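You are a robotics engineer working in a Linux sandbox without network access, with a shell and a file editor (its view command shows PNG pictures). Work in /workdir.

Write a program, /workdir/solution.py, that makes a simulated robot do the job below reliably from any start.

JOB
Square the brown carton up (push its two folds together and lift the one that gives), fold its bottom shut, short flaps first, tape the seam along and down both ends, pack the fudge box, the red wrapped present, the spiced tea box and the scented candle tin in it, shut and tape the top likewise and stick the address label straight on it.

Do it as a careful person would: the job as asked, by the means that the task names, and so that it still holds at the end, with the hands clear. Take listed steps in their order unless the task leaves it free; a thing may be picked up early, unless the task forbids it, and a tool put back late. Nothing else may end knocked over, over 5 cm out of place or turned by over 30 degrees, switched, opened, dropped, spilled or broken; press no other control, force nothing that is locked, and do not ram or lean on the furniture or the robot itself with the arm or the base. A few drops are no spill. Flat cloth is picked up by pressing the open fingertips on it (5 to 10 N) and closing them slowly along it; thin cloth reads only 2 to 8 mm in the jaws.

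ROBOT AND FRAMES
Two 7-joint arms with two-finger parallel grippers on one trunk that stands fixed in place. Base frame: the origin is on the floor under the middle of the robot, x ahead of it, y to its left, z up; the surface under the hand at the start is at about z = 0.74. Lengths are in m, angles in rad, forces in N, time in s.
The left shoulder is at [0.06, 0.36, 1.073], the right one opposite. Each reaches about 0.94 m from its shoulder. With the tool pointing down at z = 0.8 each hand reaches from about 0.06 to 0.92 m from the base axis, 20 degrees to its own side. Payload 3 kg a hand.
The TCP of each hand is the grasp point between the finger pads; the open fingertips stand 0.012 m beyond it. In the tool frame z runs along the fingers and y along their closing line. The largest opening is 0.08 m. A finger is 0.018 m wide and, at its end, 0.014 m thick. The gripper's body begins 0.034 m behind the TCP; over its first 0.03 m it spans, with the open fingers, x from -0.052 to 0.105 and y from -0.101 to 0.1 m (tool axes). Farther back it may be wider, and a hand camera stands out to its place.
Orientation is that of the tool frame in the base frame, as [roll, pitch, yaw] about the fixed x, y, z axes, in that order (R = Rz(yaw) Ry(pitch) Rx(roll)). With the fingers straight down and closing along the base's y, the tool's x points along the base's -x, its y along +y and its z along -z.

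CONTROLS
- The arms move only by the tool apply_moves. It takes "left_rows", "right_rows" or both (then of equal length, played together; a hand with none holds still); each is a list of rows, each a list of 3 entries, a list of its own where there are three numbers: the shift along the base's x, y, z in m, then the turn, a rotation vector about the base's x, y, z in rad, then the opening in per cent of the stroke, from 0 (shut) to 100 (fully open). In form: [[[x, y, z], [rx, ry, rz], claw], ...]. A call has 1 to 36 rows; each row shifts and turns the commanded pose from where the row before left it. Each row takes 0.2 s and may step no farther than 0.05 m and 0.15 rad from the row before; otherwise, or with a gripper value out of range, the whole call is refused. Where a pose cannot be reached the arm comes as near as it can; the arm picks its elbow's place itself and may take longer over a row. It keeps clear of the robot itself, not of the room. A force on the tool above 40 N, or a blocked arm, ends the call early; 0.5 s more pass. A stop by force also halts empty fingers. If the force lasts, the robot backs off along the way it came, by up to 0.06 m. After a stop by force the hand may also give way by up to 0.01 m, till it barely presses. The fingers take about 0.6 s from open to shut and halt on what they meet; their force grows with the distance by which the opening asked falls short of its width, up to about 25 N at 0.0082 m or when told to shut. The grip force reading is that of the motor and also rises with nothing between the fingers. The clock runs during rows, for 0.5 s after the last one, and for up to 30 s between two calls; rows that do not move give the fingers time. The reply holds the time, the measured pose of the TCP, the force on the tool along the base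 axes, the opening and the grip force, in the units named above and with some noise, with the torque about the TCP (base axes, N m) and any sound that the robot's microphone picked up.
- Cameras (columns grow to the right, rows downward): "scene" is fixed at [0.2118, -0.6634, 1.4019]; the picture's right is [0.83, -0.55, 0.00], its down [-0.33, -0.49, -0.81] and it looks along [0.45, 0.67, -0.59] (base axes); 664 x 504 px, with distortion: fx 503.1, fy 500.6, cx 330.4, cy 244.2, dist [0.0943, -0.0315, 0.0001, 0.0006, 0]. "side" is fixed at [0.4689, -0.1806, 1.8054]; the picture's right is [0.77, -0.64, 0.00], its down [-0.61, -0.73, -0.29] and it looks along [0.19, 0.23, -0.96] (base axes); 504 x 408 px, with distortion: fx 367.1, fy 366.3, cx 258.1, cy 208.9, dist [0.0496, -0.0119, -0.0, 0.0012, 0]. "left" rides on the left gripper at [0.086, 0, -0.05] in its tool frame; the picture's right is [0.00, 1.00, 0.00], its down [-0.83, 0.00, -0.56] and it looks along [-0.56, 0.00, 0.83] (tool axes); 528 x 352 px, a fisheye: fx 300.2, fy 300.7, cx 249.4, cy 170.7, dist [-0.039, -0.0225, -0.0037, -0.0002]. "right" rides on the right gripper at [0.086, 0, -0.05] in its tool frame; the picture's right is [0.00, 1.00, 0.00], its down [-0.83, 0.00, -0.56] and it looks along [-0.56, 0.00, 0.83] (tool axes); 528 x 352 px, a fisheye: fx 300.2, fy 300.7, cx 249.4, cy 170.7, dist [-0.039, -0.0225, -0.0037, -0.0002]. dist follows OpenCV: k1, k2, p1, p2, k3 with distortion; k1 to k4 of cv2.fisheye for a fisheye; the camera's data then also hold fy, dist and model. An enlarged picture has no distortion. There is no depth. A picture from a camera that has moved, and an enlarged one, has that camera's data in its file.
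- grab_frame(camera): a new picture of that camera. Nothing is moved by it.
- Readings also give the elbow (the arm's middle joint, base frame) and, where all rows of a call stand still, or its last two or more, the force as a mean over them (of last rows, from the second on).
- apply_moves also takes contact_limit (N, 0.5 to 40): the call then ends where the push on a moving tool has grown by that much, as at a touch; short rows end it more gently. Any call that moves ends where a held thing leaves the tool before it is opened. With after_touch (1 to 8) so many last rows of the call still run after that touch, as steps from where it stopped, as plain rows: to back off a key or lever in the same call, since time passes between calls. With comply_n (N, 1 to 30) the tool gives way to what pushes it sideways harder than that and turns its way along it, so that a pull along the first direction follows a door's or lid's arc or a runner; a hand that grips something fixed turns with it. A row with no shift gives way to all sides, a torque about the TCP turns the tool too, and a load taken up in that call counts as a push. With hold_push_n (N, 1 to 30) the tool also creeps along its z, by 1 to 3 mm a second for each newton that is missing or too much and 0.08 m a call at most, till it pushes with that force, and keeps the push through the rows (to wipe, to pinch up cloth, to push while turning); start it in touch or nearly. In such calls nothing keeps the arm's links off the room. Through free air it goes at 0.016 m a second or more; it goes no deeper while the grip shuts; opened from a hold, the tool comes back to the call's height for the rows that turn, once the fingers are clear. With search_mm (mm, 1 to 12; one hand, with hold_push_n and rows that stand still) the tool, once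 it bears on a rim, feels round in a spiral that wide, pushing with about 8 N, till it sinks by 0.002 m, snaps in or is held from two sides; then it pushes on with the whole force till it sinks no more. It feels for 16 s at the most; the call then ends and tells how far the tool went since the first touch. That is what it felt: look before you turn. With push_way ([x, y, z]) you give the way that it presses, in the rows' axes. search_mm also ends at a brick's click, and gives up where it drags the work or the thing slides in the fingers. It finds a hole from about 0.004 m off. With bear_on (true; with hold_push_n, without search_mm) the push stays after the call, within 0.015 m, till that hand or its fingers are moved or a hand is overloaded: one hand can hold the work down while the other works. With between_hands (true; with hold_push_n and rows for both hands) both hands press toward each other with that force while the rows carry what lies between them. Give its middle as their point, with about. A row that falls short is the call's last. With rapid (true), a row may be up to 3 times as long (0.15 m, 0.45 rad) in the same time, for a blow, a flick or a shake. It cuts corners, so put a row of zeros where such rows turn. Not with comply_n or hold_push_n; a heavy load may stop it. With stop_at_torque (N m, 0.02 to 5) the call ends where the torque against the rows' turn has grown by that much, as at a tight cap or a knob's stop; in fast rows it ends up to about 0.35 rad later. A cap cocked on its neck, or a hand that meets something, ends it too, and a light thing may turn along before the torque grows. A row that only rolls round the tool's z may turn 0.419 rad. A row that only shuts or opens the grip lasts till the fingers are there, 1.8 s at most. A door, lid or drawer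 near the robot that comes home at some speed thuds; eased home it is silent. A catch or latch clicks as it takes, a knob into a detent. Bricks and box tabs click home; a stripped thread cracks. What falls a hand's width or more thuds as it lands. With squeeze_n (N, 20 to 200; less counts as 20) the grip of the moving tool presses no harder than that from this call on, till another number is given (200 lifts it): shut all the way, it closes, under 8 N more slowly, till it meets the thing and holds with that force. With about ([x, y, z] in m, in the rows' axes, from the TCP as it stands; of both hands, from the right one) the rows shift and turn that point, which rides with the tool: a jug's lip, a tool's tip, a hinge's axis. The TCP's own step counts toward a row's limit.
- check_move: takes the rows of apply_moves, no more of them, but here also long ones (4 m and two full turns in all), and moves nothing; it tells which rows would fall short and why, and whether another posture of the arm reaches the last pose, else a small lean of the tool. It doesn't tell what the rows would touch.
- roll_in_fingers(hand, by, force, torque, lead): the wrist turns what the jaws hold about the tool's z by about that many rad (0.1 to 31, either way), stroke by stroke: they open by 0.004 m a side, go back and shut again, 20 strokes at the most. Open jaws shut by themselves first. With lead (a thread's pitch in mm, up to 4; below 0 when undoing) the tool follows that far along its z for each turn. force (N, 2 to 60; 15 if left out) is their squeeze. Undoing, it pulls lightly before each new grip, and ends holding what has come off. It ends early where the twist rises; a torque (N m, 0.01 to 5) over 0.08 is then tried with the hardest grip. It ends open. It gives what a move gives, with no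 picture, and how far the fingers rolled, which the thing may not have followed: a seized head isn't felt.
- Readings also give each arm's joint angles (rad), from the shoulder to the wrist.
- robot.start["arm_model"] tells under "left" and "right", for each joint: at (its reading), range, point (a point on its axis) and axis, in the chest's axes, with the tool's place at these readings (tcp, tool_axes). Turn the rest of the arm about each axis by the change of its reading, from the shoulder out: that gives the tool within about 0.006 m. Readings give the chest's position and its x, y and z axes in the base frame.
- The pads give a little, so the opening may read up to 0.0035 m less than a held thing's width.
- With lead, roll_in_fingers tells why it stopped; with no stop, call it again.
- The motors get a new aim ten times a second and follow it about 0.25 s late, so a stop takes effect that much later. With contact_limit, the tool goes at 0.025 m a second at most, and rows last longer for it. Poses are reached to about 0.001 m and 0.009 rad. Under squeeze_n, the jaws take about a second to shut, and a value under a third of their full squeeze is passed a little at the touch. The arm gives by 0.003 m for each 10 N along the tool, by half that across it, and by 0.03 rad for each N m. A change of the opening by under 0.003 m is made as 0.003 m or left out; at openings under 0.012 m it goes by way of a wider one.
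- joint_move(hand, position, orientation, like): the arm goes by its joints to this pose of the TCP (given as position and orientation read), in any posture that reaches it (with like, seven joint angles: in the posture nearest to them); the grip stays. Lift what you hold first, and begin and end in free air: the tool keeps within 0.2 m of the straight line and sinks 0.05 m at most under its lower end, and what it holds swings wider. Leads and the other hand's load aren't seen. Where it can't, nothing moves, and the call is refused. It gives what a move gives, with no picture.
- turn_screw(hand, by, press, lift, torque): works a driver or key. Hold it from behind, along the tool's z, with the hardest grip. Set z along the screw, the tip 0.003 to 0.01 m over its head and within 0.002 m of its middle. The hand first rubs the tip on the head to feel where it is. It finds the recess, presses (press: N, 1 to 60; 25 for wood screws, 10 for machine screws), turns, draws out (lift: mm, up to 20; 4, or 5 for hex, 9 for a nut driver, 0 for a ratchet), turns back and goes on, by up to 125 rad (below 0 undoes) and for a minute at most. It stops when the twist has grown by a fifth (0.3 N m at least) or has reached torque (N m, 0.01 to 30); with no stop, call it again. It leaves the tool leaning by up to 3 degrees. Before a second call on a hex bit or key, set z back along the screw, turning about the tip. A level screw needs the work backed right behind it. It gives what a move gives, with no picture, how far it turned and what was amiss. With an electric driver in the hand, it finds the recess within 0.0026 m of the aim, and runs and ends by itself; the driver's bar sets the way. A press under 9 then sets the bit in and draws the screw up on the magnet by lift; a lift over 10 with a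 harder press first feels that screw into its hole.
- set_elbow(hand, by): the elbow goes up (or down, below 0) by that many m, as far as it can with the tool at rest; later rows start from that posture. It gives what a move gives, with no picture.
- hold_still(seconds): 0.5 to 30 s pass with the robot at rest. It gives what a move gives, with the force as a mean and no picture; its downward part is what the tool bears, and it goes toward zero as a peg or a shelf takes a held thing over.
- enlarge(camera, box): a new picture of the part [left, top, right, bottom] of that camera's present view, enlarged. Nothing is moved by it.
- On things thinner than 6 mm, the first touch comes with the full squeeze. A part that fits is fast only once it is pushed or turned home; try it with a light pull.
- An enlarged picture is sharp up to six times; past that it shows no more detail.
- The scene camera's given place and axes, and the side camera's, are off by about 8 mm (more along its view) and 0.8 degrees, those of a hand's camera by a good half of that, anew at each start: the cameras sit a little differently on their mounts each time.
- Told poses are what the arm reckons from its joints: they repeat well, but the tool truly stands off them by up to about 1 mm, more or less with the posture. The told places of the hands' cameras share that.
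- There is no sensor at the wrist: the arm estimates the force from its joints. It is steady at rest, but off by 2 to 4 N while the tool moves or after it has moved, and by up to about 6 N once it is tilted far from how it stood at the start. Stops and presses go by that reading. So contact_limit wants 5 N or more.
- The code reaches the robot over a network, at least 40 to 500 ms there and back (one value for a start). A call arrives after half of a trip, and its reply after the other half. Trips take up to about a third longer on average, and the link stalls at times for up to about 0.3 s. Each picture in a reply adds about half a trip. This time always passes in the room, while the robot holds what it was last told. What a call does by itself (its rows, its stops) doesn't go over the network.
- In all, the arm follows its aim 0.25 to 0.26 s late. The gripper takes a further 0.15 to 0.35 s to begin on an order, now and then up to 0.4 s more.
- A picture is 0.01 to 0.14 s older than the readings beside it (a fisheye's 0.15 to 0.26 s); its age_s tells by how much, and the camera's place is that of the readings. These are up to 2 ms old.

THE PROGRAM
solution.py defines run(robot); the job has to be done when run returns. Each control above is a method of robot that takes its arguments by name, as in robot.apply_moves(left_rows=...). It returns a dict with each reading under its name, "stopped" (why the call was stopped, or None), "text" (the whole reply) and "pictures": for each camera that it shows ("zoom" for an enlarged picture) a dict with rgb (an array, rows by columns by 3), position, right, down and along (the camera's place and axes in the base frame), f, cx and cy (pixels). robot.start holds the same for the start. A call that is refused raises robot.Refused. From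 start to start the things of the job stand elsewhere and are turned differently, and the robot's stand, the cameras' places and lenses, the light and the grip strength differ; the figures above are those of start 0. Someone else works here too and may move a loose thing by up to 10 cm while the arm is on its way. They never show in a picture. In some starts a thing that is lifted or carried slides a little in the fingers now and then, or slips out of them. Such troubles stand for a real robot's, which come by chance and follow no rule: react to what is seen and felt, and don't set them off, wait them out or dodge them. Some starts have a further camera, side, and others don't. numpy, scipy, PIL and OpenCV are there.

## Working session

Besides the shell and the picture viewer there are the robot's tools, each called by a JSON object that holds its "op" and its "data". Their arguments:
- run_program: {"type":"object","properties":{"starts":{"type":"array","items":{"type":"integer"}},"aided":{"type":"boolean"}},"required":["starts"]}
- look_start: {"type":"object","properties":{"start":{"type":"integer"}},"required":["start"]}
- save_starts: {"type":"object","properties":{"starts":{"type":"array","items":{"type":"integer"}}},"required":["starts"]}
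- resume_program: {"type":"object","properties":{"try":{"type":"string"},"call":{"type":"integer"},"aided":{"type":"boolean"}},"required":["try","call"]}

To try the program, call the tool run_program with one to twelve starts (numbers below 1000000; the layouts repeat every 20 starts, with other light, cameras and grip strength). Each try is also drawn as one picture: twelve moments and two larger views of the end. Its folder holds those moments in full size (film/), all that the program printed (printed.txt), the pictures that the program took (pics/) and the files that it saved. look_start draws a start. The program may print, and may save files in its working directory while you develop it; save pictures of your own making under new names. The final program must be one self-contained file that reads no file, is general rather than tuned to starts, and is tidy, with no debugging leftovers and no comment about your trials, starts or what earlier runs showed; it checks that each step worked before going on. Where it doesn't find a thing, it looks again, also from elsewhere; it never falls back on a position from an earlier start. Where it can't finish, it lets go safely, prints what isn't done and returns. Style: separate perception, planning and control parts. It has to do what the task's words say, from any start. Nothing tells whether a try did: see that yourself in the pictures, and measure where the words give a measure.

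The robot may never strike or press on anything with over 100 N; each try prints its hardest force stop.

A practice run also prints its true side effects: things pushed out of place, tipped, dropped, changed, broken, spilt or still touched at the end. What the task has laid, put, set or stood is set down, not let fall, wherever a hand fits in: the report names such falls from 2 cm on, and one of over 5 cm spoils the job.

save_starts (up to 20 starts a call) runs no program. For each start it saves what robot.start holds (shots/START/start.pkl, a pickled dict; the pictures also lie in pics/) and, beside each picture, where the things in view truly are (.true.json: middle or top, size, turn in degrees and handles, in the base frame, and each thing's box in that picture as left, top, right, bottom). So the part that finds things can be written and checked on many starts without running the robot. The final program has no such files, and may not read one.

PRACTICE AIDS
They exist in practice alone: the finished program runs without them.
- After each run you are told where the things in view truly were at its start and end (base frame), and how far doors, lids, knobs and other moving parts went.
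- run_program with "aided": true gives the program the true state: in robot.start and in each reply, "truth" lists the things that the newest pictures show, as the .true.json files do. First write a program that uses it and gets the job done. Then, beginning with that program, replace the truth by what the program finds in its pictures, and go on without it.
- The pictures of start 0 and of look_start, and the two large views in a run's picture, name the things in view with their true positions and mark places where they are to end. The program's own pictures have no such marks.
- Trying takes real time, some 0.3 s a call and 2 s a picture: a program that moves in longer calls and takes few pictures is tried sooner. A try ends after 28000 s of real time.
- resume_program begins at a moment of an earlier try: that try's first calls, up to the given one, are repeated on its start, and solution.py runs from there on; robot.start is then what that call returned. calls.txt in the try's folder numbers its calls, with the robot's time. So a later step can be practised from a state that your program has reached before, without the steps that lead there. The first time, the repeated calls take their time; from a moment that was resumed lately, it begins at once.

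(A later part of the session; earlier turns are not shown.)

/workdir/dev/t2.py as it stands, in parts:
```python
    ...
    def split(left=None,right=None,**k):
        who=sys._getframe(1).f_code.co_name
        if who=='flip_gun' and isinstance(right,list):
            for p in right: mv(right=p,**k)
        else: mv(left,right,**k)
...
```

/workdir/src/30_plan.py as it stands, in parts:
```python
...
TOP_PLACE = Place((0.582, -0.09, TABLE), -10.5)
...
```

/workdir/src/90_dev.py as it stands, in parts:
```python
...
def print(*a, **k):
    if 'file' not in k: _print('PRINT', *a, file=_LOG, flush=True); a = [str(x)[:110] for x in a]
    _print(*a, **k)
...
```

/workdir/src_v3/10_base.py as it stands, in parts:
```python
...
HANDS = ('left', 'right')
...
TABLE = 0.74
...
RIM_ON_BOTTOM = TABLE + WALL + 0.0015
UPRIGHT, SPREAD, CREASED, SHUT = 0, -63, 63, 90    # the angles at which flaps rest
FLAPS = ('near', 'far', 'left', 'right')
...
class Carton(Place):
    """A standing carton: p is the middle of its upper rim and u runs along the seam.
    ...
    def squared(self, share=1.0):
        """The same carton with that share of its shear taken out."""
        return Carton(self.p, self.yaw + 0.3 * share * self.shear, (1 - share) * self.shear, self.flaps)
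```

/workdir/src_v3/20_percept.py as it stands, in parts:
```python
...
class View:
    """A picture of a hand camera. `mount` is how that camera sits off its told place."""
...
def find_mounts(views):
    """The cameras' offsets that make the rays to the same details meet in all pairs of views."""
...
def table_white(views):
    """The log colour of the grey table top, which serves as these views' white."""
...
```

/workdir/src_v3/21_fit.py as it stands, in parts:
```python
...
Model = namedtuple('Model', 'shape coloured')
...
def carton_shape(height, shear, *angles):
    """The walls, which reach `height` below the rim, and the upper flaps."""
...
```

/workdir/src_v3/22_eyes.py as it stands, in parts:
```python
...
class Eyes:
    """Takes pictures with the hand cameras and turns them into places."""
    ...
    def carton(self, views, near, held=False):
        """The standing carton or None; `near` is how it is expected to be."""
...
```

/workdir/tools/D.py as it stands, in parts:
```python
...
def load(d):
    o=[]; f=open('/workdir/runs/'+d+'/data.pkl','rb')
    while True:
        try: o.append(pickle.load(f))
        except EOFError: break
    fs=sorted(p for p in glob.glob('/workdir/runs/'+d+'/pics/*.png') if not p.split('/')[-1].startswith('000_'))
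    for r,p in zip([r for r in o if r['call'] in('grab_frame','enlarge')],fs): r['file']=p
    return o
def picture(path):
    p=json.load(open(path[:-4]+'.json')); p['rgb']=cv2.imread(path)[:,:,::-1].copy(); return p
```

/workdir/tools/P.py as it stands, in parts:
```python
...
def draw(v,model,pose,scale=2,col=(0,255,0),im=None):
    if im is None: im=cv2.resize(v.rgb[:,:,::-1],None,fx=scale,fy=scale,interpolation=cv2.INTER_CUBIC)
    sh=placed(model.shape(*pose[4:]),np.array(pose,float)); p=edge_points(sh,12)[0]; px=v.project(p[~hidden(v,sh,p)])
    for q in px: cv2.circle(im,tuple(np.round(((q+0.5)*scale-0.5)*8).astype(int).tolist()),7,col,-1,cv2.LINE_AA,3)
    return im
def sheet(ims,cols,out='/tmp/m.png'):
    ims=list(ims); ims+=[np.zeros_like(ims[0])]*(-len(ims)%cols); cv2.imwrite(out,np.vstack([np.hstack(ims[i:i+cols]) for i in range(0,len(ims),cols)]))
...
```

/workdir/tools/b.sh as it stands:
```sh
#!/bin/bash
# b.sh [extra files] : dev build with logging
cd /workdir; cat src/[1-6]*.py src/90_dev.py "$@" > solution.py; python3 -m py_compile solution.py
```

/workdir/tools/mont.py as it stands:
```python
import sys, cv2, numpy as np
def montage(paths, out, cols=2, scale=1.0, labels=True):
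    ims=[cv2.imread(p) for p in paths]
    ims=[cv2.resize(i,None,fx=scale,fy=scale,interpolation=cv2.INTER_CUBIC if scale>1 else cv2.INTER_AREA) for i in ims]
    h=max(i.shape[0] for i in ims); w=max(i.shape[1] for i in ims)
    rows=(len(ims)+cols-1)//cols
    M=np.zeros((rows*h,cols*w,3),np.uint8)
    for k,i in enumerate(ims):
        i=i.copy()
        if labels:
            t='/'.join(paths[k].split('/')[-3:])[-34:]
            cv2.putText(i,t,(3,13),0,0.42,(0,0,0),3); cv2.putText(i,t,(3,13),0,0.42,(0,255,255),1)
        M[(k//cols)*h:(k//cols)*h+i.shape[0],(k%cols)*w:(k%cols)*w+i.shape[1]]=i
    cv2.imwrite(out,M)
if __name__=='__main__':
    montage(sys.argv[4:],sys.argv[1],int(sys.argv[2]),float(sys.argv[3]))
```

View /workdir/runs/075_start53/film.png

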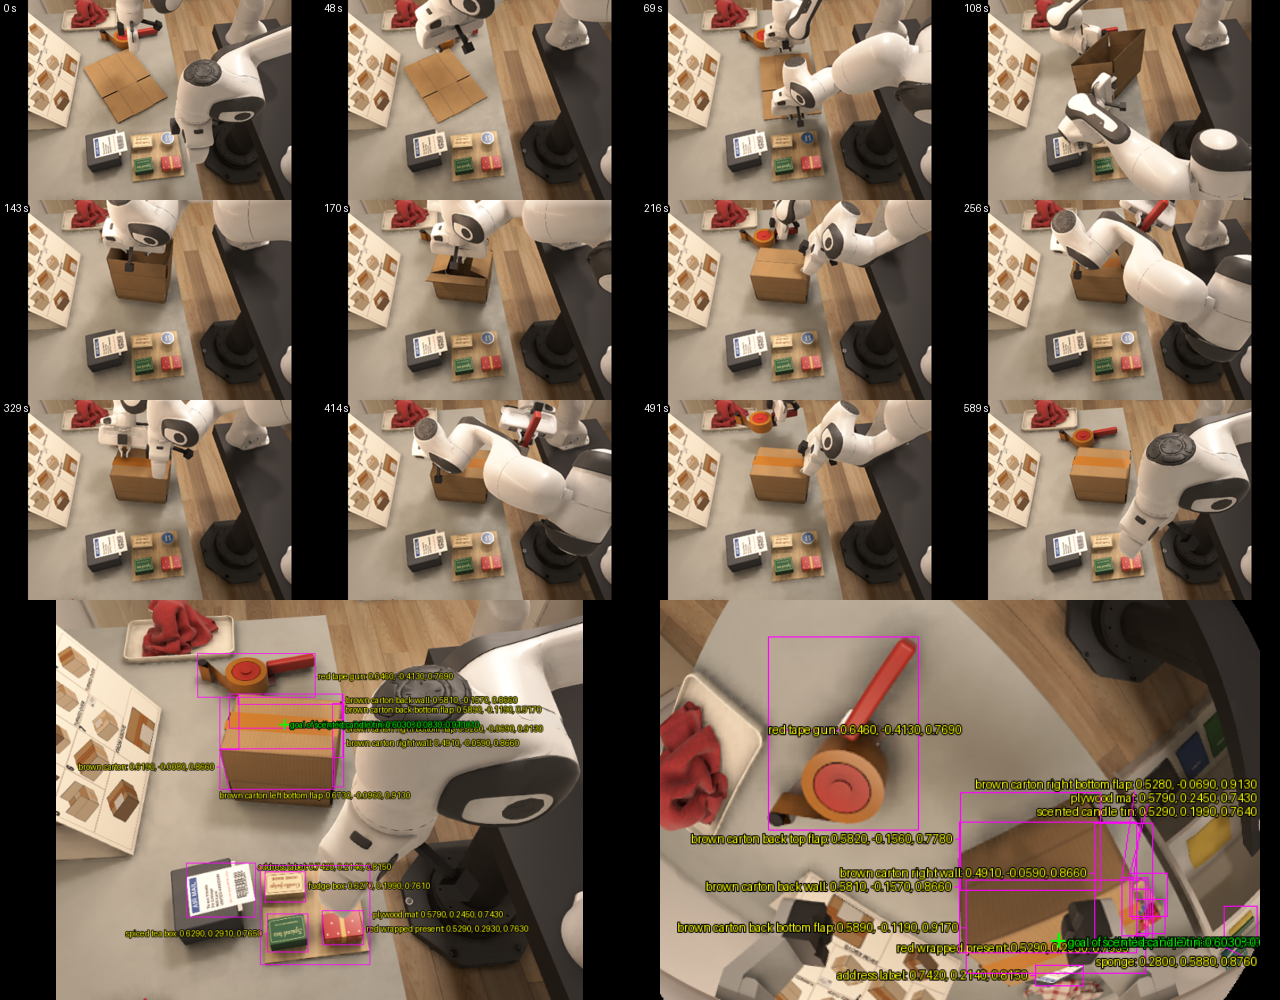

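View /workdir/runs/075_start46/film.png

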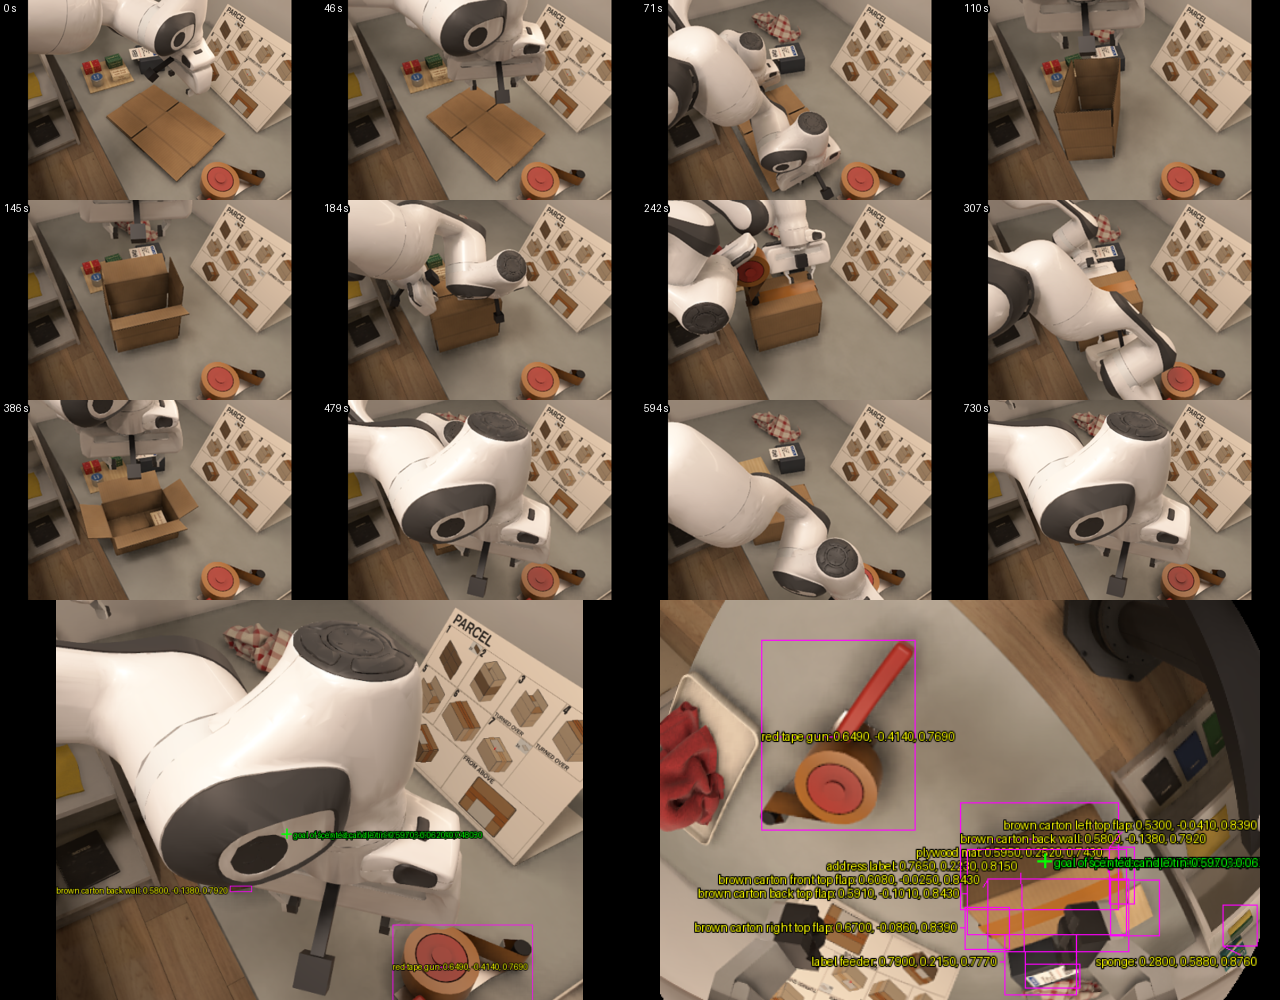

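```bash
cd /workdir; ls runs/075_start53/pics/*left.png | tail -9 | tr '\n' ' '; echo; ls runs/075_start46/pics/*.png | sed 's/.*pics.//' | tail -32 | tr '\n' ' '; python3 tools/mont.py /tmp/m.png 3 0.8 $(ls runs/075_start53/pics/*left.png | tail -6)
```

```text
runs/075_start53/pics/068_left.png runs/075_start53/pics/075_left.png runs/075_start53/pics/082_left.png runs/075_start53/pics/145_left.png runs/075_start53/pics/149_left.png runs/075_start53/pics/204_left.png runs/075_start53/pics/207_left.png runs/075_start53/pics/261_left.png runs/075_start53/pics/265_left.png 
210_left.png 211_right.png 214_left.png 216_left.png 228_left.png 229_right.png 233_left.png 235_left.png 246_left.png 247_right.png 252_left.png 253_right.png 272_right.png 274_right.png 279_left.png 280_right.png 282_left.png 283_right.png 298_right.png 300_right.png 303_right.png 329_right.png 335_left.png 336_right.png 338_left.png 339_right.png 354_right.png 356_right.png 361_left.png 362_right.png 364_left.png 365_right.png 
```

View /tmp/m.png

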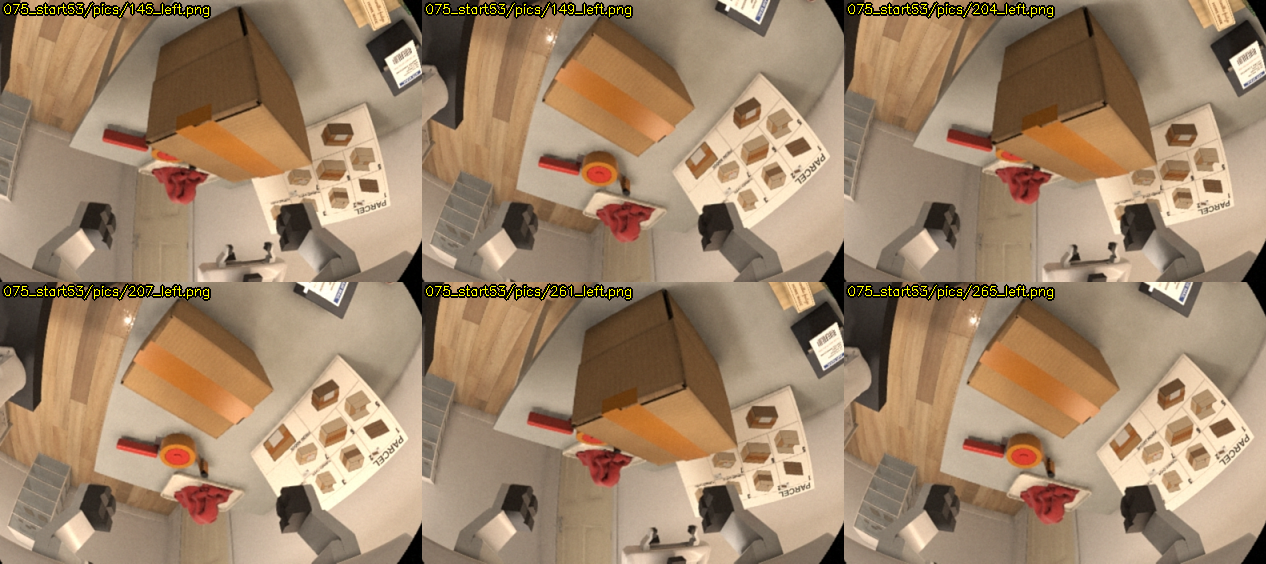

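```bash
cd /workdir; cat > /tmp/c.py <<'EOF'
import sys,cv2,glob,json,numpy as np
# crop the near-end looks of runs
ims=[]
for d in sys.argv[1:]:
    for f in sorted(glob.glob('/workdir/runs/%s/pics/*left.json'%d)):
        j=json.load(open(f)); a=np.array(j['along'])
        if abs(a[2]+0.574)<0.45 and abs(np.degrees(np.arctan2(a[1],a[0]))+50)<2.5:
            im=cv2.imread(f[:-4]+'png')[60:200,170:370]; im=cv2.resize(im,None,fx=1.5,fy=1.5,interpolation=cv2.INTER_CUBIC)
            cv2.putText(im,d[-2:]+' '+f[-13:-10],(3,13),0,0.45,(0,255,255),1); ims.append(im)
ims+=[ims[0]*0]*(-len(ims)%5)
cv2.imwrite('/tmp/m.png',np.vstack([np.hstack(ims[i:i+5]) for i in range(0,len(ims),5)]))
EOF
python3 /tmp/c.py 075_start{46,47,48,49,50,51,52,53,54,55,57}; python3 tools/mont.py /tmp/m2.png 3 0.8 runs/075_start46/pics/{252_left,272_right,274_right,279_left,298_right,329_right}.png
```

```text
(no output)
```

View /tmp/m.png

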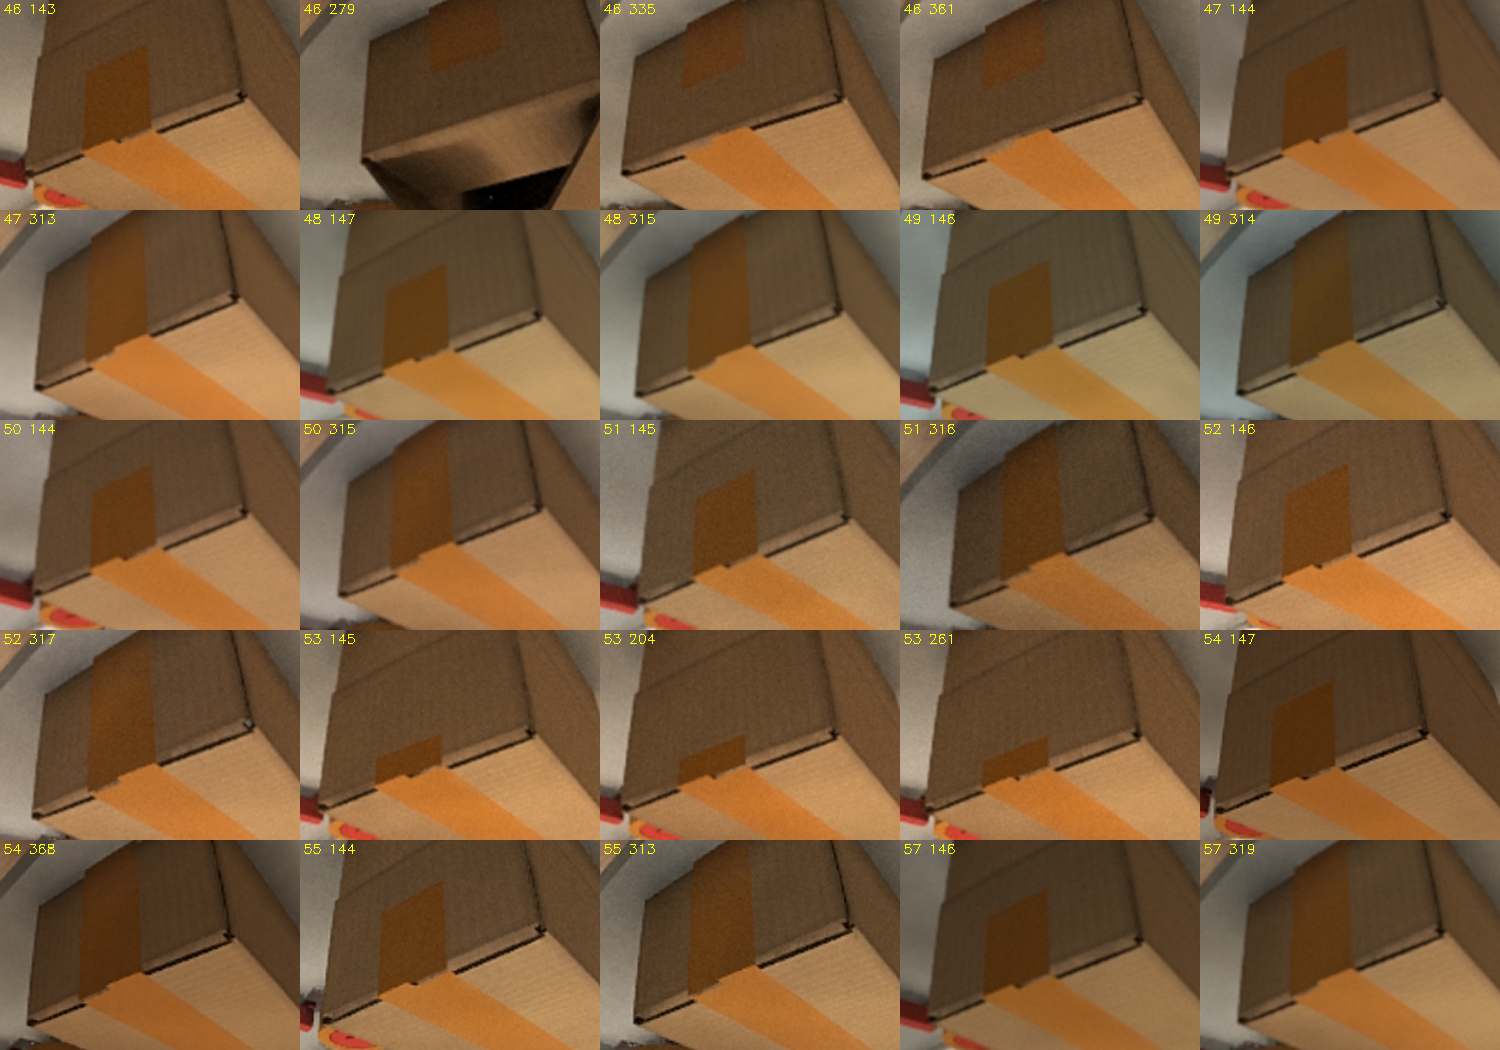

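View /tmp/m2.png

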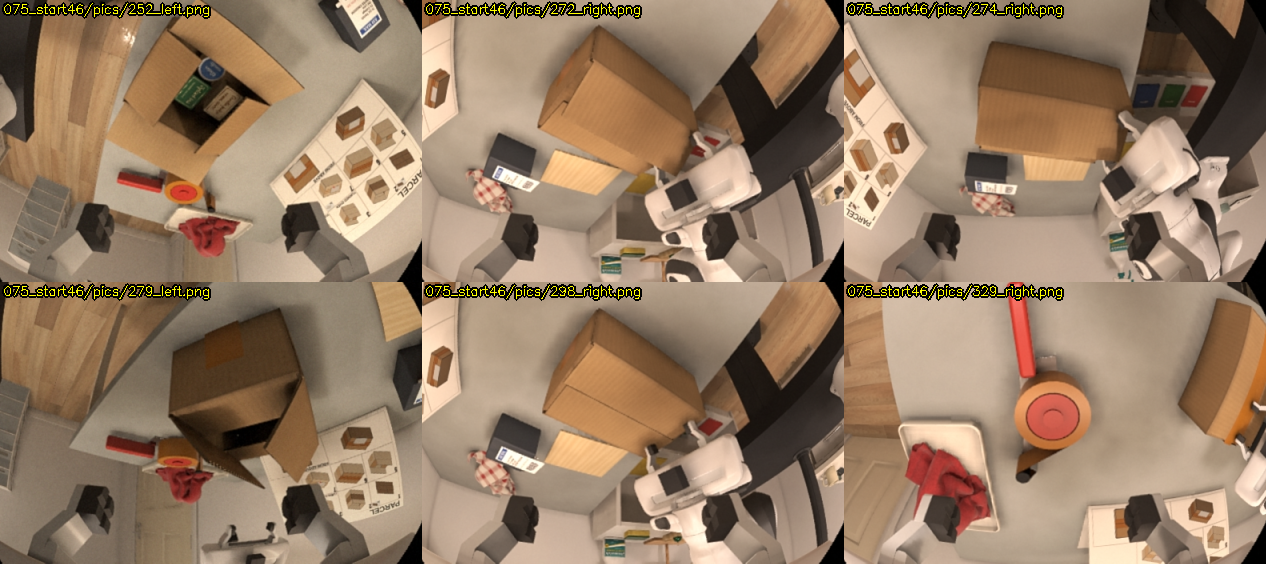

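```bash
cd /workdir; cat tools/D.py | head -30; cat > tools/Q.py <<'EOF'
# offline views of a run made without the dev build
import sys; sys.path.insert(0,'/workdir/tools'); from P import *
def qsetup(d):
    F=sorted(glob.glob('/workdir/runs/%s/pics/*.png'%d)); F=[f for f in F if not f.split('/')[-1].startswith('000') and f.endswith(('left.png','right.png'))]
    hand=lambda f:f[:-4].split('_')[-1]
    f='/workdir/runs/%s/mounts2.pkl'%d
    if not os.path.exists(f):
        m=find_mounts([View(hand(x),picture(x)) for x in F[:12]])
        w={h:table_white([View(h,picture(x),m[h]) for x in F[:12] if hand(x)==h]) for h in HANDS}; pickle.dump((m,w),open(f,'wb'))
    m,w=pickle.load(open(f,'rb'))
    def V(x):
        if isinstance(x,int): x=[y for y in F if int(y.split('/')[-1].split('_')[0])==x][0]
        return View(hand(x),picture(x),m[hand(x)],w[hand(x)])
    return F,V
EOF
cat > /tmp/a.py <<'EOF'
import sys; sys.path.insert(0,'/workdir/tools'); from Q import *
F,V=qsetup('075_start46'); print([f.split('/')[-1] for f in F[:14]])
E=Eyes(None); L=locate
def locate(*a,**k):
    s=L(*a,**k); print('   ',s.pose*[1000,1000,1000,*[1]*(len(s.pose)-3)],'%.2f %.2f'%s[1:]); return s
c=E.carton([V(252),V(253)],Carton((*TOP_PLACE.p[:2],RIM_ON_BOTTOM),TOP_PLACE.yaw,0,dict(near=63,far=63,left=-63,right=-63))); print(c.p,c.yaw,c.shear,c.flaps)
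c=c.squared(); near=Carton(c.p,c.yaw,0,dict.fromkeys(FLAPS,SHUT)); ims=[]
M=Model(lambda *j: carton_shape(RIM_ON_BOTTOM-TABLE,*j),is_card)
for n in (272,274,298,300,354,356):
    v=V(n); print(n); r=E.carton([v],near,held=True)
    s=L([v],M,(*near.p,near.yaw,0,90,90,90,90),(0.01,0.01,0.002,5,5,3,3,3,3),0.03,15); ims.append(draw(v,M,s.pose)[:480,250:880])
sheet(ims,3)
EOF
python3 /tmp/a.py
```

```text
import pickle, glob, json, numpy as np, cv2
def load(d):
    o=[]; f=open('/workdir/runs/'+d+'/data.pkl','rb')
    while True:
        try: o.append(pickle.load(f))
        except EOFError: break
    fs=sorted(p for p in glob.glob('/workdir/runs/'+d+'/pics/*.png') if not p.split('/')[-1].startswith('000_'))
    for r,p in zip([r for r in o if r['call'] in('grab_frame','enlarge')],fs): r['file']=p
    return o
def picture(path):
    p=json.load(open(path[:-4]+'.json')); p['rgb']=cv2.imread(path)[:,:,::-1].copy(); return p
['002_left.png', '003_right.png', '006_left.png', '007_right.png', '009_left.png', '010_right.png', '013_left.png', '014_right.png', '016_left.png', '017_right.png', '020_left.png', '021_right.png', '024_left.png', '025_right.png']
[ 0.59 -0.09  0.84] -12.55039056251583 2.3158274151942333 {'near': np.float64(64.59384685851275), 'far': np.float64(61.40797286999934), 'left': np.float64(-63.2886481225916), 'right': np.float64(-64.30977560909663)}
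272
274
298
300
354
356
```

View /tmp/m.png

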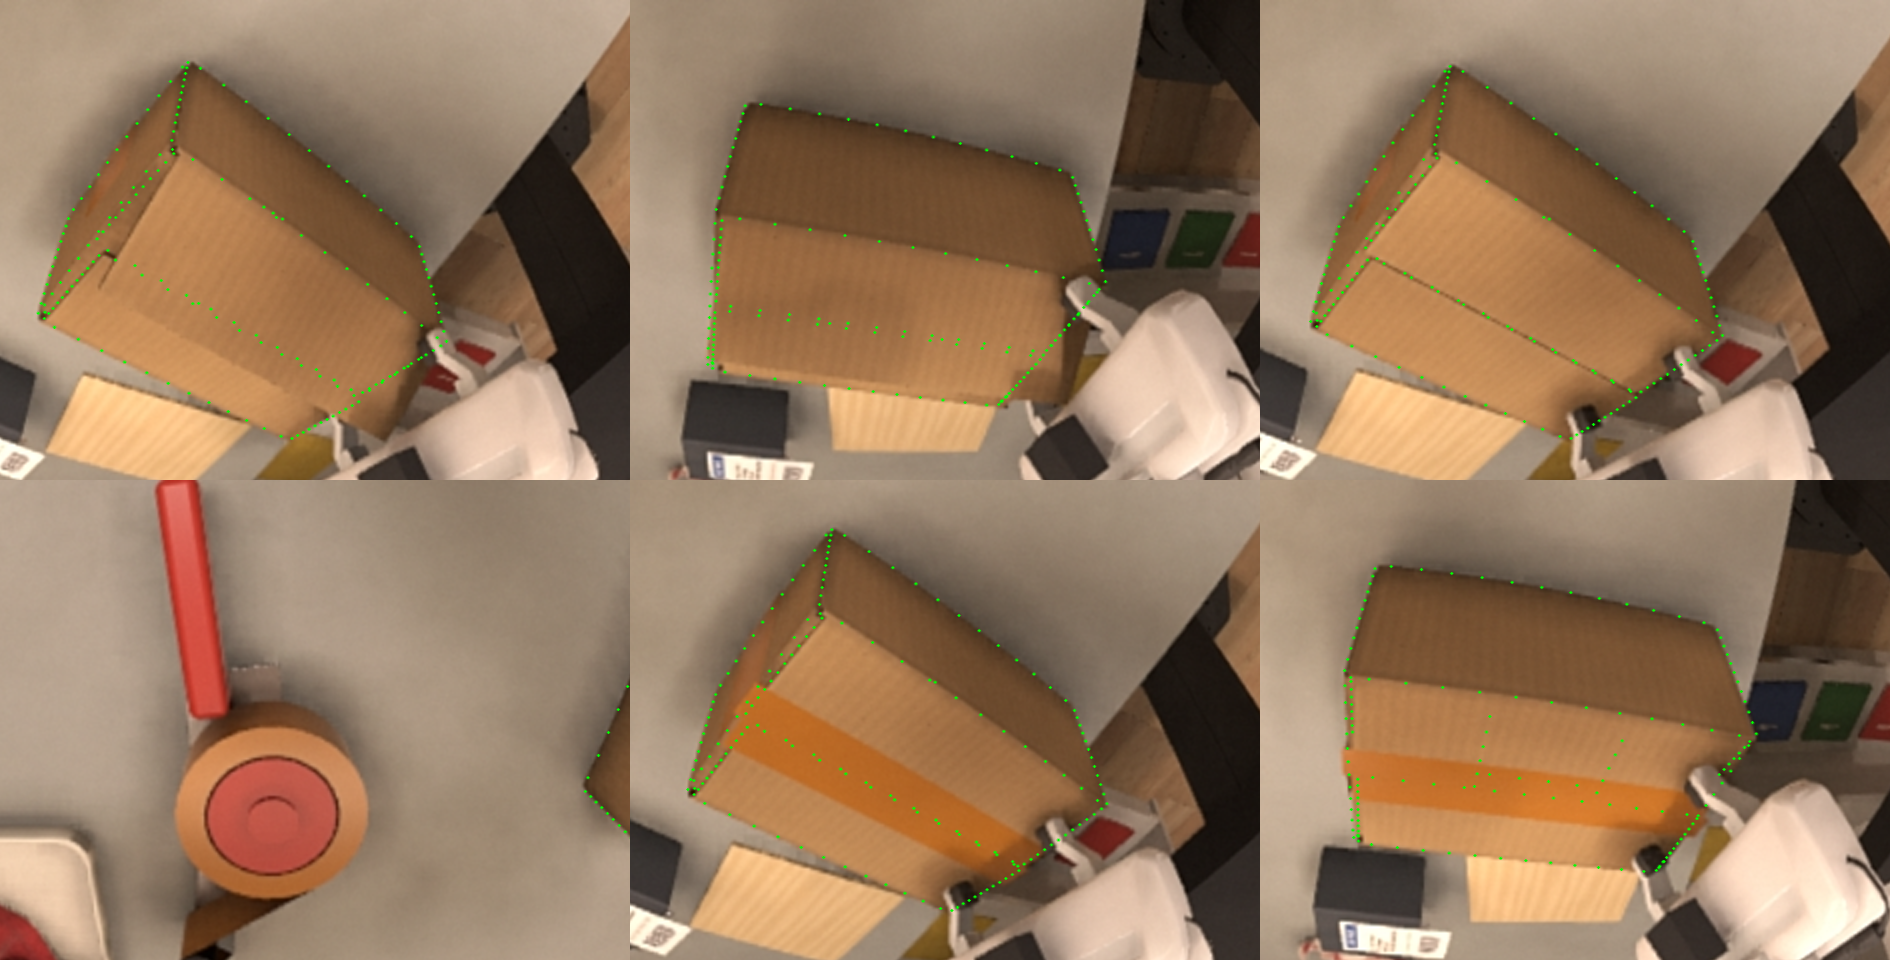

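```bash
cd /workdir; tools/b.sh
```

```text
(no output)
```

{"op": "run_program", "data": {"starts": [46,53,54,56], "aided": true}}

```text
start 46: the program ran to its end; ended at 716 s after 301 calls; force stops 0; side effects: none; picture: runs/076_start46/film.png
truly, at the start (base frame, m): brown carton middle [0.644, -0.047, 0.742], turned -76.0 degrees; fudge box middle [0.637, 0.201, 0.761], turned -9.0 degrees; brown carton inside top [0.601, -0.058, 0.818], turned -76.0 degrees; red wrapped present middle [0.55, 0.305, 0.763], turned -7.0 degrees; spiced tea box middle [0.65, 0.292, 0.765], turned -4.0 degrees; scented candle tin middle [0.54, 0.212, 0.764], turned -97.0 degrees; address label middle [0.765, 0.223, 0.815], turned -107.0 degrees; brown carton back wall middle [0.679, -0.193, 0.751], turned to 178.0 degrees (shut 90.0, open 0.0); plywood mat middle [0.595, 0.252, 0.743], turned -97.0 degrees; brown carton right wall middle [0.687, -0.228, 0.744], turned to 2.0 degrees (shut 90.0, open 0.0); brown carton back bottom flap middle [0.593, -0.214, 0.751], turned to 0.0 degrees (shut 90.0, open 0.0); brown carton back top flap middle [0.765, -0.172, 0.751], turned to 0.0 degrees (shut 90.0, open 0.0); brown carton right bottom flap middle [0.605, -0.247, 0.744], turned to -0.0 degrees (shut 90.0, open 0.0); brown carton right top flap middle [0.77, -0.207, 0.744], turned to -0.0 degrees (shut 90.0, open 0.0); brown carton left wall middle [0.636, -0.013, 0.748], turned to 2.0 degrees (shut 90.0, open 0.0); brown carton front bottom flap middle [0.558, -0.068, 0.742], turned to 0.0 degrees (shut 90.0, open 0.0)
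truly, at the end (base frame, m): brown carton middle [0.601, -0.006, 0.792], turned -10.0 degrees; fudge box middle [0.656, -0.097, 0.762], turned -100.0 degrees; brown carton inside top [0.587, -0.081, 0.748], turned -10.0 degrees; red wrapped present middle [0.525, -0.073, 0.764], turned -101.0 degrees; spiced tea box middle [0.586, -0.104, 0.762], turned -100.0 degrees; scented candle tin middle [0.597, -0.039, 0.762], turned 163.0 degrees; address label middle [0.597, -0.045, 0.845], turned -100.0 degrees; red tape gun middle [0.649, -0.414, 0.769], turned 7.0 degrees; brown carton front top flap middle [0.594, -0.043, 0.843], turned to 90.3 degrees (shut 90.0, open 0.0); brown carton left top flap middle [0.517, -0.067, 0.839], turned to 90.0 degrees (shut 90.0, open 0.0); brown carton back top flap middle [0.584, -0.12, 0.843], turned to 90.2 degrees (shut 90.0, open 0.0); brown carton back wall middle [0.578, -0.158, 0.792], turned to 91.9 degrees (shut 90.0, open 0.0); brown carton right top flap middle [0.661, -0.096, 0.839], turned to 90.0 degrees (shut 90.0, open 0.0); brown carton left wall middle [0.479, -0.062, 0.792], turned to 88.1 degrees (shut 90.0, open 0.0); brown carton right wall middle [0.699, -0.102, 0.792], turned to 88.1 degrees (shut 90.0, open 0.0); red christmas t-shirt middle [0.875, -0.606, 0.782], its own corners (two of the hem, then the upper outer ends) [[0.868, -0.534, 0.746], [0.886, -0.604, 0.745], [0.774, -0.649, 0.745], [0.955, -0.554, 0.745]], the middle of its top edge [0.86, -0.665, 0.751], 18% lying open
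truly, parts that move: brown carton back wall turns from 90 (shut) to 0 (open) degrees: 178 at the start, 45 to 178 on the way, 91.9 at the end; brown carton right wall turns from 90 (shut) to 0 (open) degrees: 2 at the start, 2 to 135 on the way, 88.1 at the end; brown carton back bottom flap turns from 90 (shut) to 0 (open) degrees: 0 at the start, -62.1 to 90.3 on the way, 90 at the end; brown carton back top flap turns from 90 (shut) to 0 (open) degrees: 0 at the start, -62.6 to 90.3 on the way, 90.2 at the end; brown carton right bottom flap turns from 90 (shut) to 0 (open) degrees: -0 at the start, -0 to 125.3 on the way, 89.7 at the end; brown carton right top flap turns from 90 (shut) to 0 (open) degrees: -0 at the start, -62.7 to 122.4 on the way, 90 at the end; brown carton left wall turns from 90 (shut) to 0 (open) degrees: 2 at the start, 2 to 135 on the way, 88.1 at the end; brown carton front bottom flap turns from 90 (shut) to 0 (open) degrees: 0 at the start, -79.3 to 90.3 on the way, 90 at the end

start 53: the program ran to its end; ended at 351 s after 157 calls; force stops 0; side effects: parcel back bottom is still touched; parcel front bottom is still touched; tape gun is still touched; picture: runs/076_start53/film.png
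truly, at the start (base frame, m): brown carton middle [0.658, -0.059, 0.742], turned -64.0 degrees; fudge box middle [0.627, 0.199, 0.761], turned -2.0 degrees; brown carton inside top [0.618, -0.079, 0.818], turned -64.0 degrees; red wrapped present middle [0.529, 0.293, 0.763], turned 0.0 degrees; spiced tea box middle [0.629, 0.291, 0.765], turned 3.0 degrees; scented candle tin middle [0.529, 0.199, 0.764], turned -90.0 degrees; address label middle [0.742, 0.214, 0.815], turned -82.0 degrees; brown carton front bottom flap middle [0.578, -0.098, 0.742], turned to 0.0 degrees (shut 90.0, open 0.0); brown carton left bottom flap middle [0.566, -0.065, 0.748], turned to 0.0 degrees (shut 90.0, open 0.0); plywood mat middle [0.579, 0.245, 0.743], turned -90.0 degrees; brown carton left wall middle [0.642, -0.028, 0.748], turned to 2.0 degrees (shut 90.0, open 0.0); brown carton back bottom flap middle [0.644, -0.233, 0.751], turned to 0.0 degrees (shut 90.0, open 0.0); brown carton back wall middle [0.724, -0.194, 0.751], turned to 178.0 degrees (shut 90.0, open 0.0); brown carton left top flap middle [0.719, 0.01, 0.748], turned to 0.0 degrees (shut 90.0, open 0.0); brown carton front top flap middle [0.738, -0.02, 0.742], turned to 0.0 degrees (shut 90.0, open 0.0); brown carton back top flap middle [0.804, -0.155, 0.751], turned to 0.0 degrees (shut 90.0, open 0.0)
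truly, at the end (base frame, m): brown carton middle [0.802, -0.009, 0.883], turned 98.0 degrees; fudge box middle [0.627, 0.199, 0.761], turned -2.0 degrees; brown carton inside top [0.728, -0.028, 0.928], turned 98.0 degrees; red wrapped present middle [0.529, 0.293, 0.763], turned 0.0 degrees; spiced tea box middle [0.629, 0.291, 0.765], turned 3.0 degrees; scented candle tin middle [0.529, 0.199, 0.764], turned -90.0 degrees; address label middle [0.768, 0.21, 0.815], turned -70.0 degrees; brown carton back bottom flap middle [0.69, -0.041, 0.939], turned to 81.4 degrees (shut 90.0, open 0.0); brown carton left bottom flap middle [0.736, -0.103, 0.916], turned to 89.5 degrees (shut 90.0, open 0.0); brown carton back wall middle [0.65, -0.036, 0.884], turned to 87.9 degrees (shut 90.0, open 0.0); red tape gun middle [0.573, -0.231, 1.143], turned -12.0 degrees; brown carton front bottom flap middle [0.776, -0.027, 0.957], turned to 50.0 degrees (shut 90.0, open 0.0); brown carton right bottom flap middle [0.72, 0.041, 0.944], turned to 88.8 degrees (shut 90.0, open 0.0); brown carton left wall middle [0.741, -0.131, 0.863], turned to 92.1 degrees (shut 90.0, open 0.0); brown carton right wall middle [0.711, 0.086, 0.904], turned to 92.1 degrees (shut 90.0, open 0.0); brown carton back top flap middle [0.646, -0.02, 0.797], turned to -1.4 degrees (shut 90.0, open 0.0)
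truly, parts that move: brown carton front bottom flap turns from 90 (shut) to 0 (open) degrees: 0 at the start, -77.9 to 89.7 on the way, 50 at the end; brown carton left bottom flap turns from 90 (shut) to 0 (open) degrees: 0 at the start, 0 to 124.2 on the way, 89.5 at the end; brown carton left wall turns from 90 (shut) to 0 (open) degrees: 2 at the start, 2 to 135 on the way, 92.1 at the end; brown carton back bottom flap turns from 90 (shut) to 0 (open) degrees: 0 at the start, -62.1 to 90.3 on the way, 81.4 at the end; brown carton back wall turns from 90 (shut) to 0 (open) degrees: 178 at the start, 45 to 178 on the way, 87.9 at the end; brown carton left top flap turns from 90 (shut) to 0 (open) degrees: 0 at the start, 0 to 0 on the way, 0 at the end; brown carton front top flap turns from 90 (shut) to 0 (open) degrees: 0 at the start, 0 to 3.4 on the way, 3.2 at the end; brown carton back top flap turns from 90 (shut) to 0 (open) degrees: 0 at the start, -2.4 to 0.8 on the way, -1.4 at the end
Trouble: the long flaps are not down
Fault: the flaps did not stay shut
Trouble: a pose was out of reach
Trouble: a pose was out of reach
Fault: the tape gun does not lie in its place
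Trouble: a pose was out of reach
Fault: the tape gun does not lie in its place
Trouble: a pose was out of reach
Fault: the tape gun does not lie in its place
Trouble: a pose was out of reach
Fault: the tape gun does not lie in its place
Trouble: a pose was out of reach
Fault: the tape gun does not lie in its place
Trouble: a pose was out of reach
Fault: the tape gun does not lie in its place
Trouble: a pose was out of reach
Fault: the tape gun does not lie in its place
Failure('the tape gun does not lie in its place')

start 54: the program ran to its end; ended at 729 s after 307 calls; force stops 0; side effects: none; picture: runs/076_start54/film.png
truly, at the start (base frame, m): brown carton middle [0.622, -0.09, 0.742], turned -118.0 degrees; fudge box middle [0.642, 0.206, 0.761], turned 5.0 degrees; brown carton inside top [0.583, -0.069, 0.818], turned -118.0 degrees; red wrapped present middle [0.533, 0.288, 0.763], turned 7.0 degrees; spiced tea box middle [0.632, 0.298, 0.765], turned 10.0 degrees; scented candle tin middle [0.544, 0.194, 0.764], turned -83.0 degrees; address label middle [0.753, 0.185, 0.815], turned -80.0 degrees; plywood mat middle [0.588, 0.246, 0.743], turned -83.0 degrees; label feeder middle [0.778, 0.19, 0.777], turned -80.0 degrees; brown carton back wall middle [0.552, -0.222, 0.751], turned to 178.0 degrees (shut 90.0, open 0.0); brown carton back bottom flap middle [0.474, -0.181, 0.751], turned to 0.0 degrees (shut 90.0, open 0.0); brown carton right wall middle [0.536, -0.254, 0.744], turned to 2.0 degrees (shut 90.0, open 0.0); brown carton right bottom flap middle [0.461, -0.214, 0.744], turned to -0.0 degrees (shut 90.0, open 0.0); brown carton back top flap middle [0.631, -0.264, 0.751], turned to 0.0 degrees (shut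 90.0, open 0.0); brown carton right top flap middle [0.611, -0.293, 0.744], turned to -0.0 degrees (shut 90.0, open 0.0); brown carton front bottom flap middle [0.544, -0.048, 0.742], turned to 0.0 degrees (shut 90.0, open 0.0)
truly, at the end (base frame, m): brown carton middle [0.596, -0.009, 0.792], turned -12.0 degrees; fudge box middle [0.649, -0.1, 0.762], turned -102.0 degrees; brown carton inside top [0.581, -0.085, 0.748], turned -12.0 degrees; red wrapped present middle [0.519, -0.073, 0.764], turned -103.0 degrees; scented candle tin middle [0.591, -0.044, 0.762], turned 175.0 degrees; address label middle [0.59, -0.049, 0.845], turned -102.0 degrees; red tape gun middle [0.628, -0.414, 0.769], turned 7.0 degrees; brown carton front top flap middle [0.588, -0.047, 0.843], turned to 90.3 degrees (shut 90.0, open 0.0); brown carton left top flap middle [0.512, -0.069, 0.839], turned to 90.0 degrees (shut 90.0, open 0.0); brown carton back top flap middle [0.579, -0.124, 0.843], turned to 90.2 degrees (shut 90.0, open 0.0); brown carton back wall middle [0.571, -0.161, 0.792], turned to 92.5 degrees (shut 90.0, open 0.0); brown carton right top flap middle [0.656, -0.101, 0.839], turned to 90.0 degrees (shut 90.0, open 0.0); brown carton left wall middle [0.474, -0.063, 0.792], turned to 87.5 degrees (shut 90.0, open 0.0); brown carton right wall middle [0.693, -0.108, 0.792], turned to 87.5 degrees (shut 90.0, open 0.0); brown carton back bottom flap middle [0.579, -0.124, 0.742], turned to 90.0 degrees (shut 90.0, open 0.0); brown carton left bottom flap middle [0.512, -0.069, 0.745], turned to 89.7 degrees (shut 90.0, open 0.0)
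truly, parts that move: brown carton back wall turns from 90 (shut) to 0 (open) degrees: 178 at the start, 45 to 178 on the way, 92.5 at the end; brown carton back bottom flap turns from 90 (shut) to 0 (open) degrees: 0 at the start, -62.4 to 90.3 on the way, 90 at the end; brown carton right wall turns from 90 (shut) to 0 (open) degrees: 2 at the start, 2 to 135 on the way, 87.5 at the end; brown carton right bottom flap turns from 90 (shut) to 0 (open) degrees: -0 at the start, -0 to 122.3 on the way, 89.7 at the end; brown carton back top flap turns from 90 (shut) to 0 (open) degrees: 0 at the start, -62.6 to 90.3 on the way, 90.2 at the end; brown carton right top flap turns from 90 (shut) to 0 (open) degrees: -0 at the start, -63.2 to 124.2 on the way, 90 at the end; brown carton front bottom flap turns from 90 (shut) to 0 (open) degrees: 0 at the start, -79.1 to 90.3 on the way, 90 at the end; brown carton left bottom flap turns from 90 (shut) to 0 (open) degrees: 0 at the start, 0 to 124.5 on the way, 89.7 at the end

start 56: the program ran to its end; ended at 738 s after 307 calls; force stops 0; side effects: none; picture: runs/076_start56/film.png
truly, at the start (base frame, m): brown carton middle [0.62, -0.084, 0.742], turned -79.0 degrees; fudge box middle [0.645, 0.207, 0.761], turned -8.0 degrees; brown carton inside top [0.576, -0.092, 0.818], turned -79.0 degrees; red wrapped present middle [0.557, 0.31, 0.763], turned -6.0 degrees; spiced tea box middle [0.657, 0.298, 0.765], turned -3.0 degrees; scented candle tin middle [0.548, 0.217, 0.764], turned -96.0 degrees; address label middle [0.773, 0.224, 0.815], turned -79.0 degrees; plywood mat middle [0.602, 0.257, 0.743], turned -96.0 degrees; brown carton back wall middle [0.648, -0.231, 0.751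], turned to 178.0 degrees (shut 90.0, open 0.0); brown carton back bottom flap middle [0.561, -0.248, 0.751], turned to 0.0 degrees (shut 90.0, open 0.0); brown carton right bottom flap middle [0.572, -0.281, 0.744], turned to -0.0 degrees (shut 90.0, open 0.0); brown carton back top flap middle [0.736, -0.214, 0.751], turned to 0.0 degrees (shut 90.0, open 0.0); label feeder middle [0.799, 0.229, 0.777], turned -79.0 degrees; brown carton right top flap middle [0.739, -0.249, 0.744], turned to -0.0 degrees (shut 90.0, open 0.0); red tape gun middle [0.637, -0.412, 0.769], turned 5.0 degrees; brown carton front bottom flap middle [0.533, -0.1, 0.742], turned to 0.0 degrees (shut 90.0, open 0.0)
truly, at the end (base frame, m): brown carton middle [0.596, -0.01, 0.792], turned -11.0 degrees; fudge box middle [0.647, -0.103, 0.762], turned -101.0 degrees; brown carton inside top [0.582, -0.086, 0.748], turned -11.0 degrees; red wrapped present middle [0.52, -0.077, 0.764], turned -100.0 degrees; spiced tea box middle [0.581, -0.107, 0.762], turned -101.0 degrees; scented candle tin middle [0.593, -0.043, 0.762], turned 163.0 degrees; address label middle [0.588, -0.052, 0.845], turned -100.0 degrees; red tape gun middle [0.641, -0.412, 0.769], turned 5.0 degrees; brown carton front top flap middle [0.589, -0.048, 0.843], turned to 90.3 degrees (shut 90.0, open 0.0); brown carton left top flap middle [0.513, -0.071, 0.839], turned to 90.0 degrees (shut 90.0, open 0.0); brown carton back top flap middle [0.58, -0.125, 0.843], turned to 90.2 degrees (shut 90.0, open 0.0); brown carton back wall middle [0.573, -0.162, 0.792], turned to 92.2 degrees (shut 90.0, open 0.0); brown carton right top flap middle [0.657, -0.101, 0.839], turned to 90.0 degrees (shut 90.0, open 0.0);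 brown carton left wall middle [0.475, -0.066, 0.792], turned to 87.8 degrees (shut 90.0, open 0.0); brown carton right wall middle [0.695, -0.107, 0.792], turned to 87.8 degrees (shut 90.0, open 0.0); brown carton back bottom flap middle [0.58, -0.125, 0.742], turned to 90.0 degrees (shut 90.0, open 0.0)
truly, parts that move: brown carton back wall turns from 90 (shut) to 0 (open) degrees: 178 at the start, 45 to 178 on the way, 92.2 at the end; brown carton back bottom flap turns from 90 (shut) to 0 (open) degrees: 0 at the start, -62.7 to 90.3 on the way, 90 at the end; brown carton right bottom flap turns from 90 (shut) to 0 (open) degrees: -0 at the start, -0 to 122.7 on the way, 89.7 at the end; brown carton back top flap turns from 90 (shut) to 0 (open) degrees: 0 at the start, -62.3 to 90.3 on the way, 90.2 at the end; brown carton right top flap turns from 90 (shut) to 0 (open) degrees: -0 at the start, -63.1 to 123 on the way, 90 at the end; brown carton front bottom flap turns from 90 (shut) to 0 (open) degrees: 0 at the start, -79.6 to 90.3 on the way, 90 at the end; brown carton left top flap turns from 90 (shut) to 0 (open) degrees: 0 at the start, -62.7 to 123.4 on the way, 90 at the end; brown carton left wall turns from 90 (shut) to 0 (open) degrees: 2 at the start, 2 to 135 on the way, 87.8 at the end
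```

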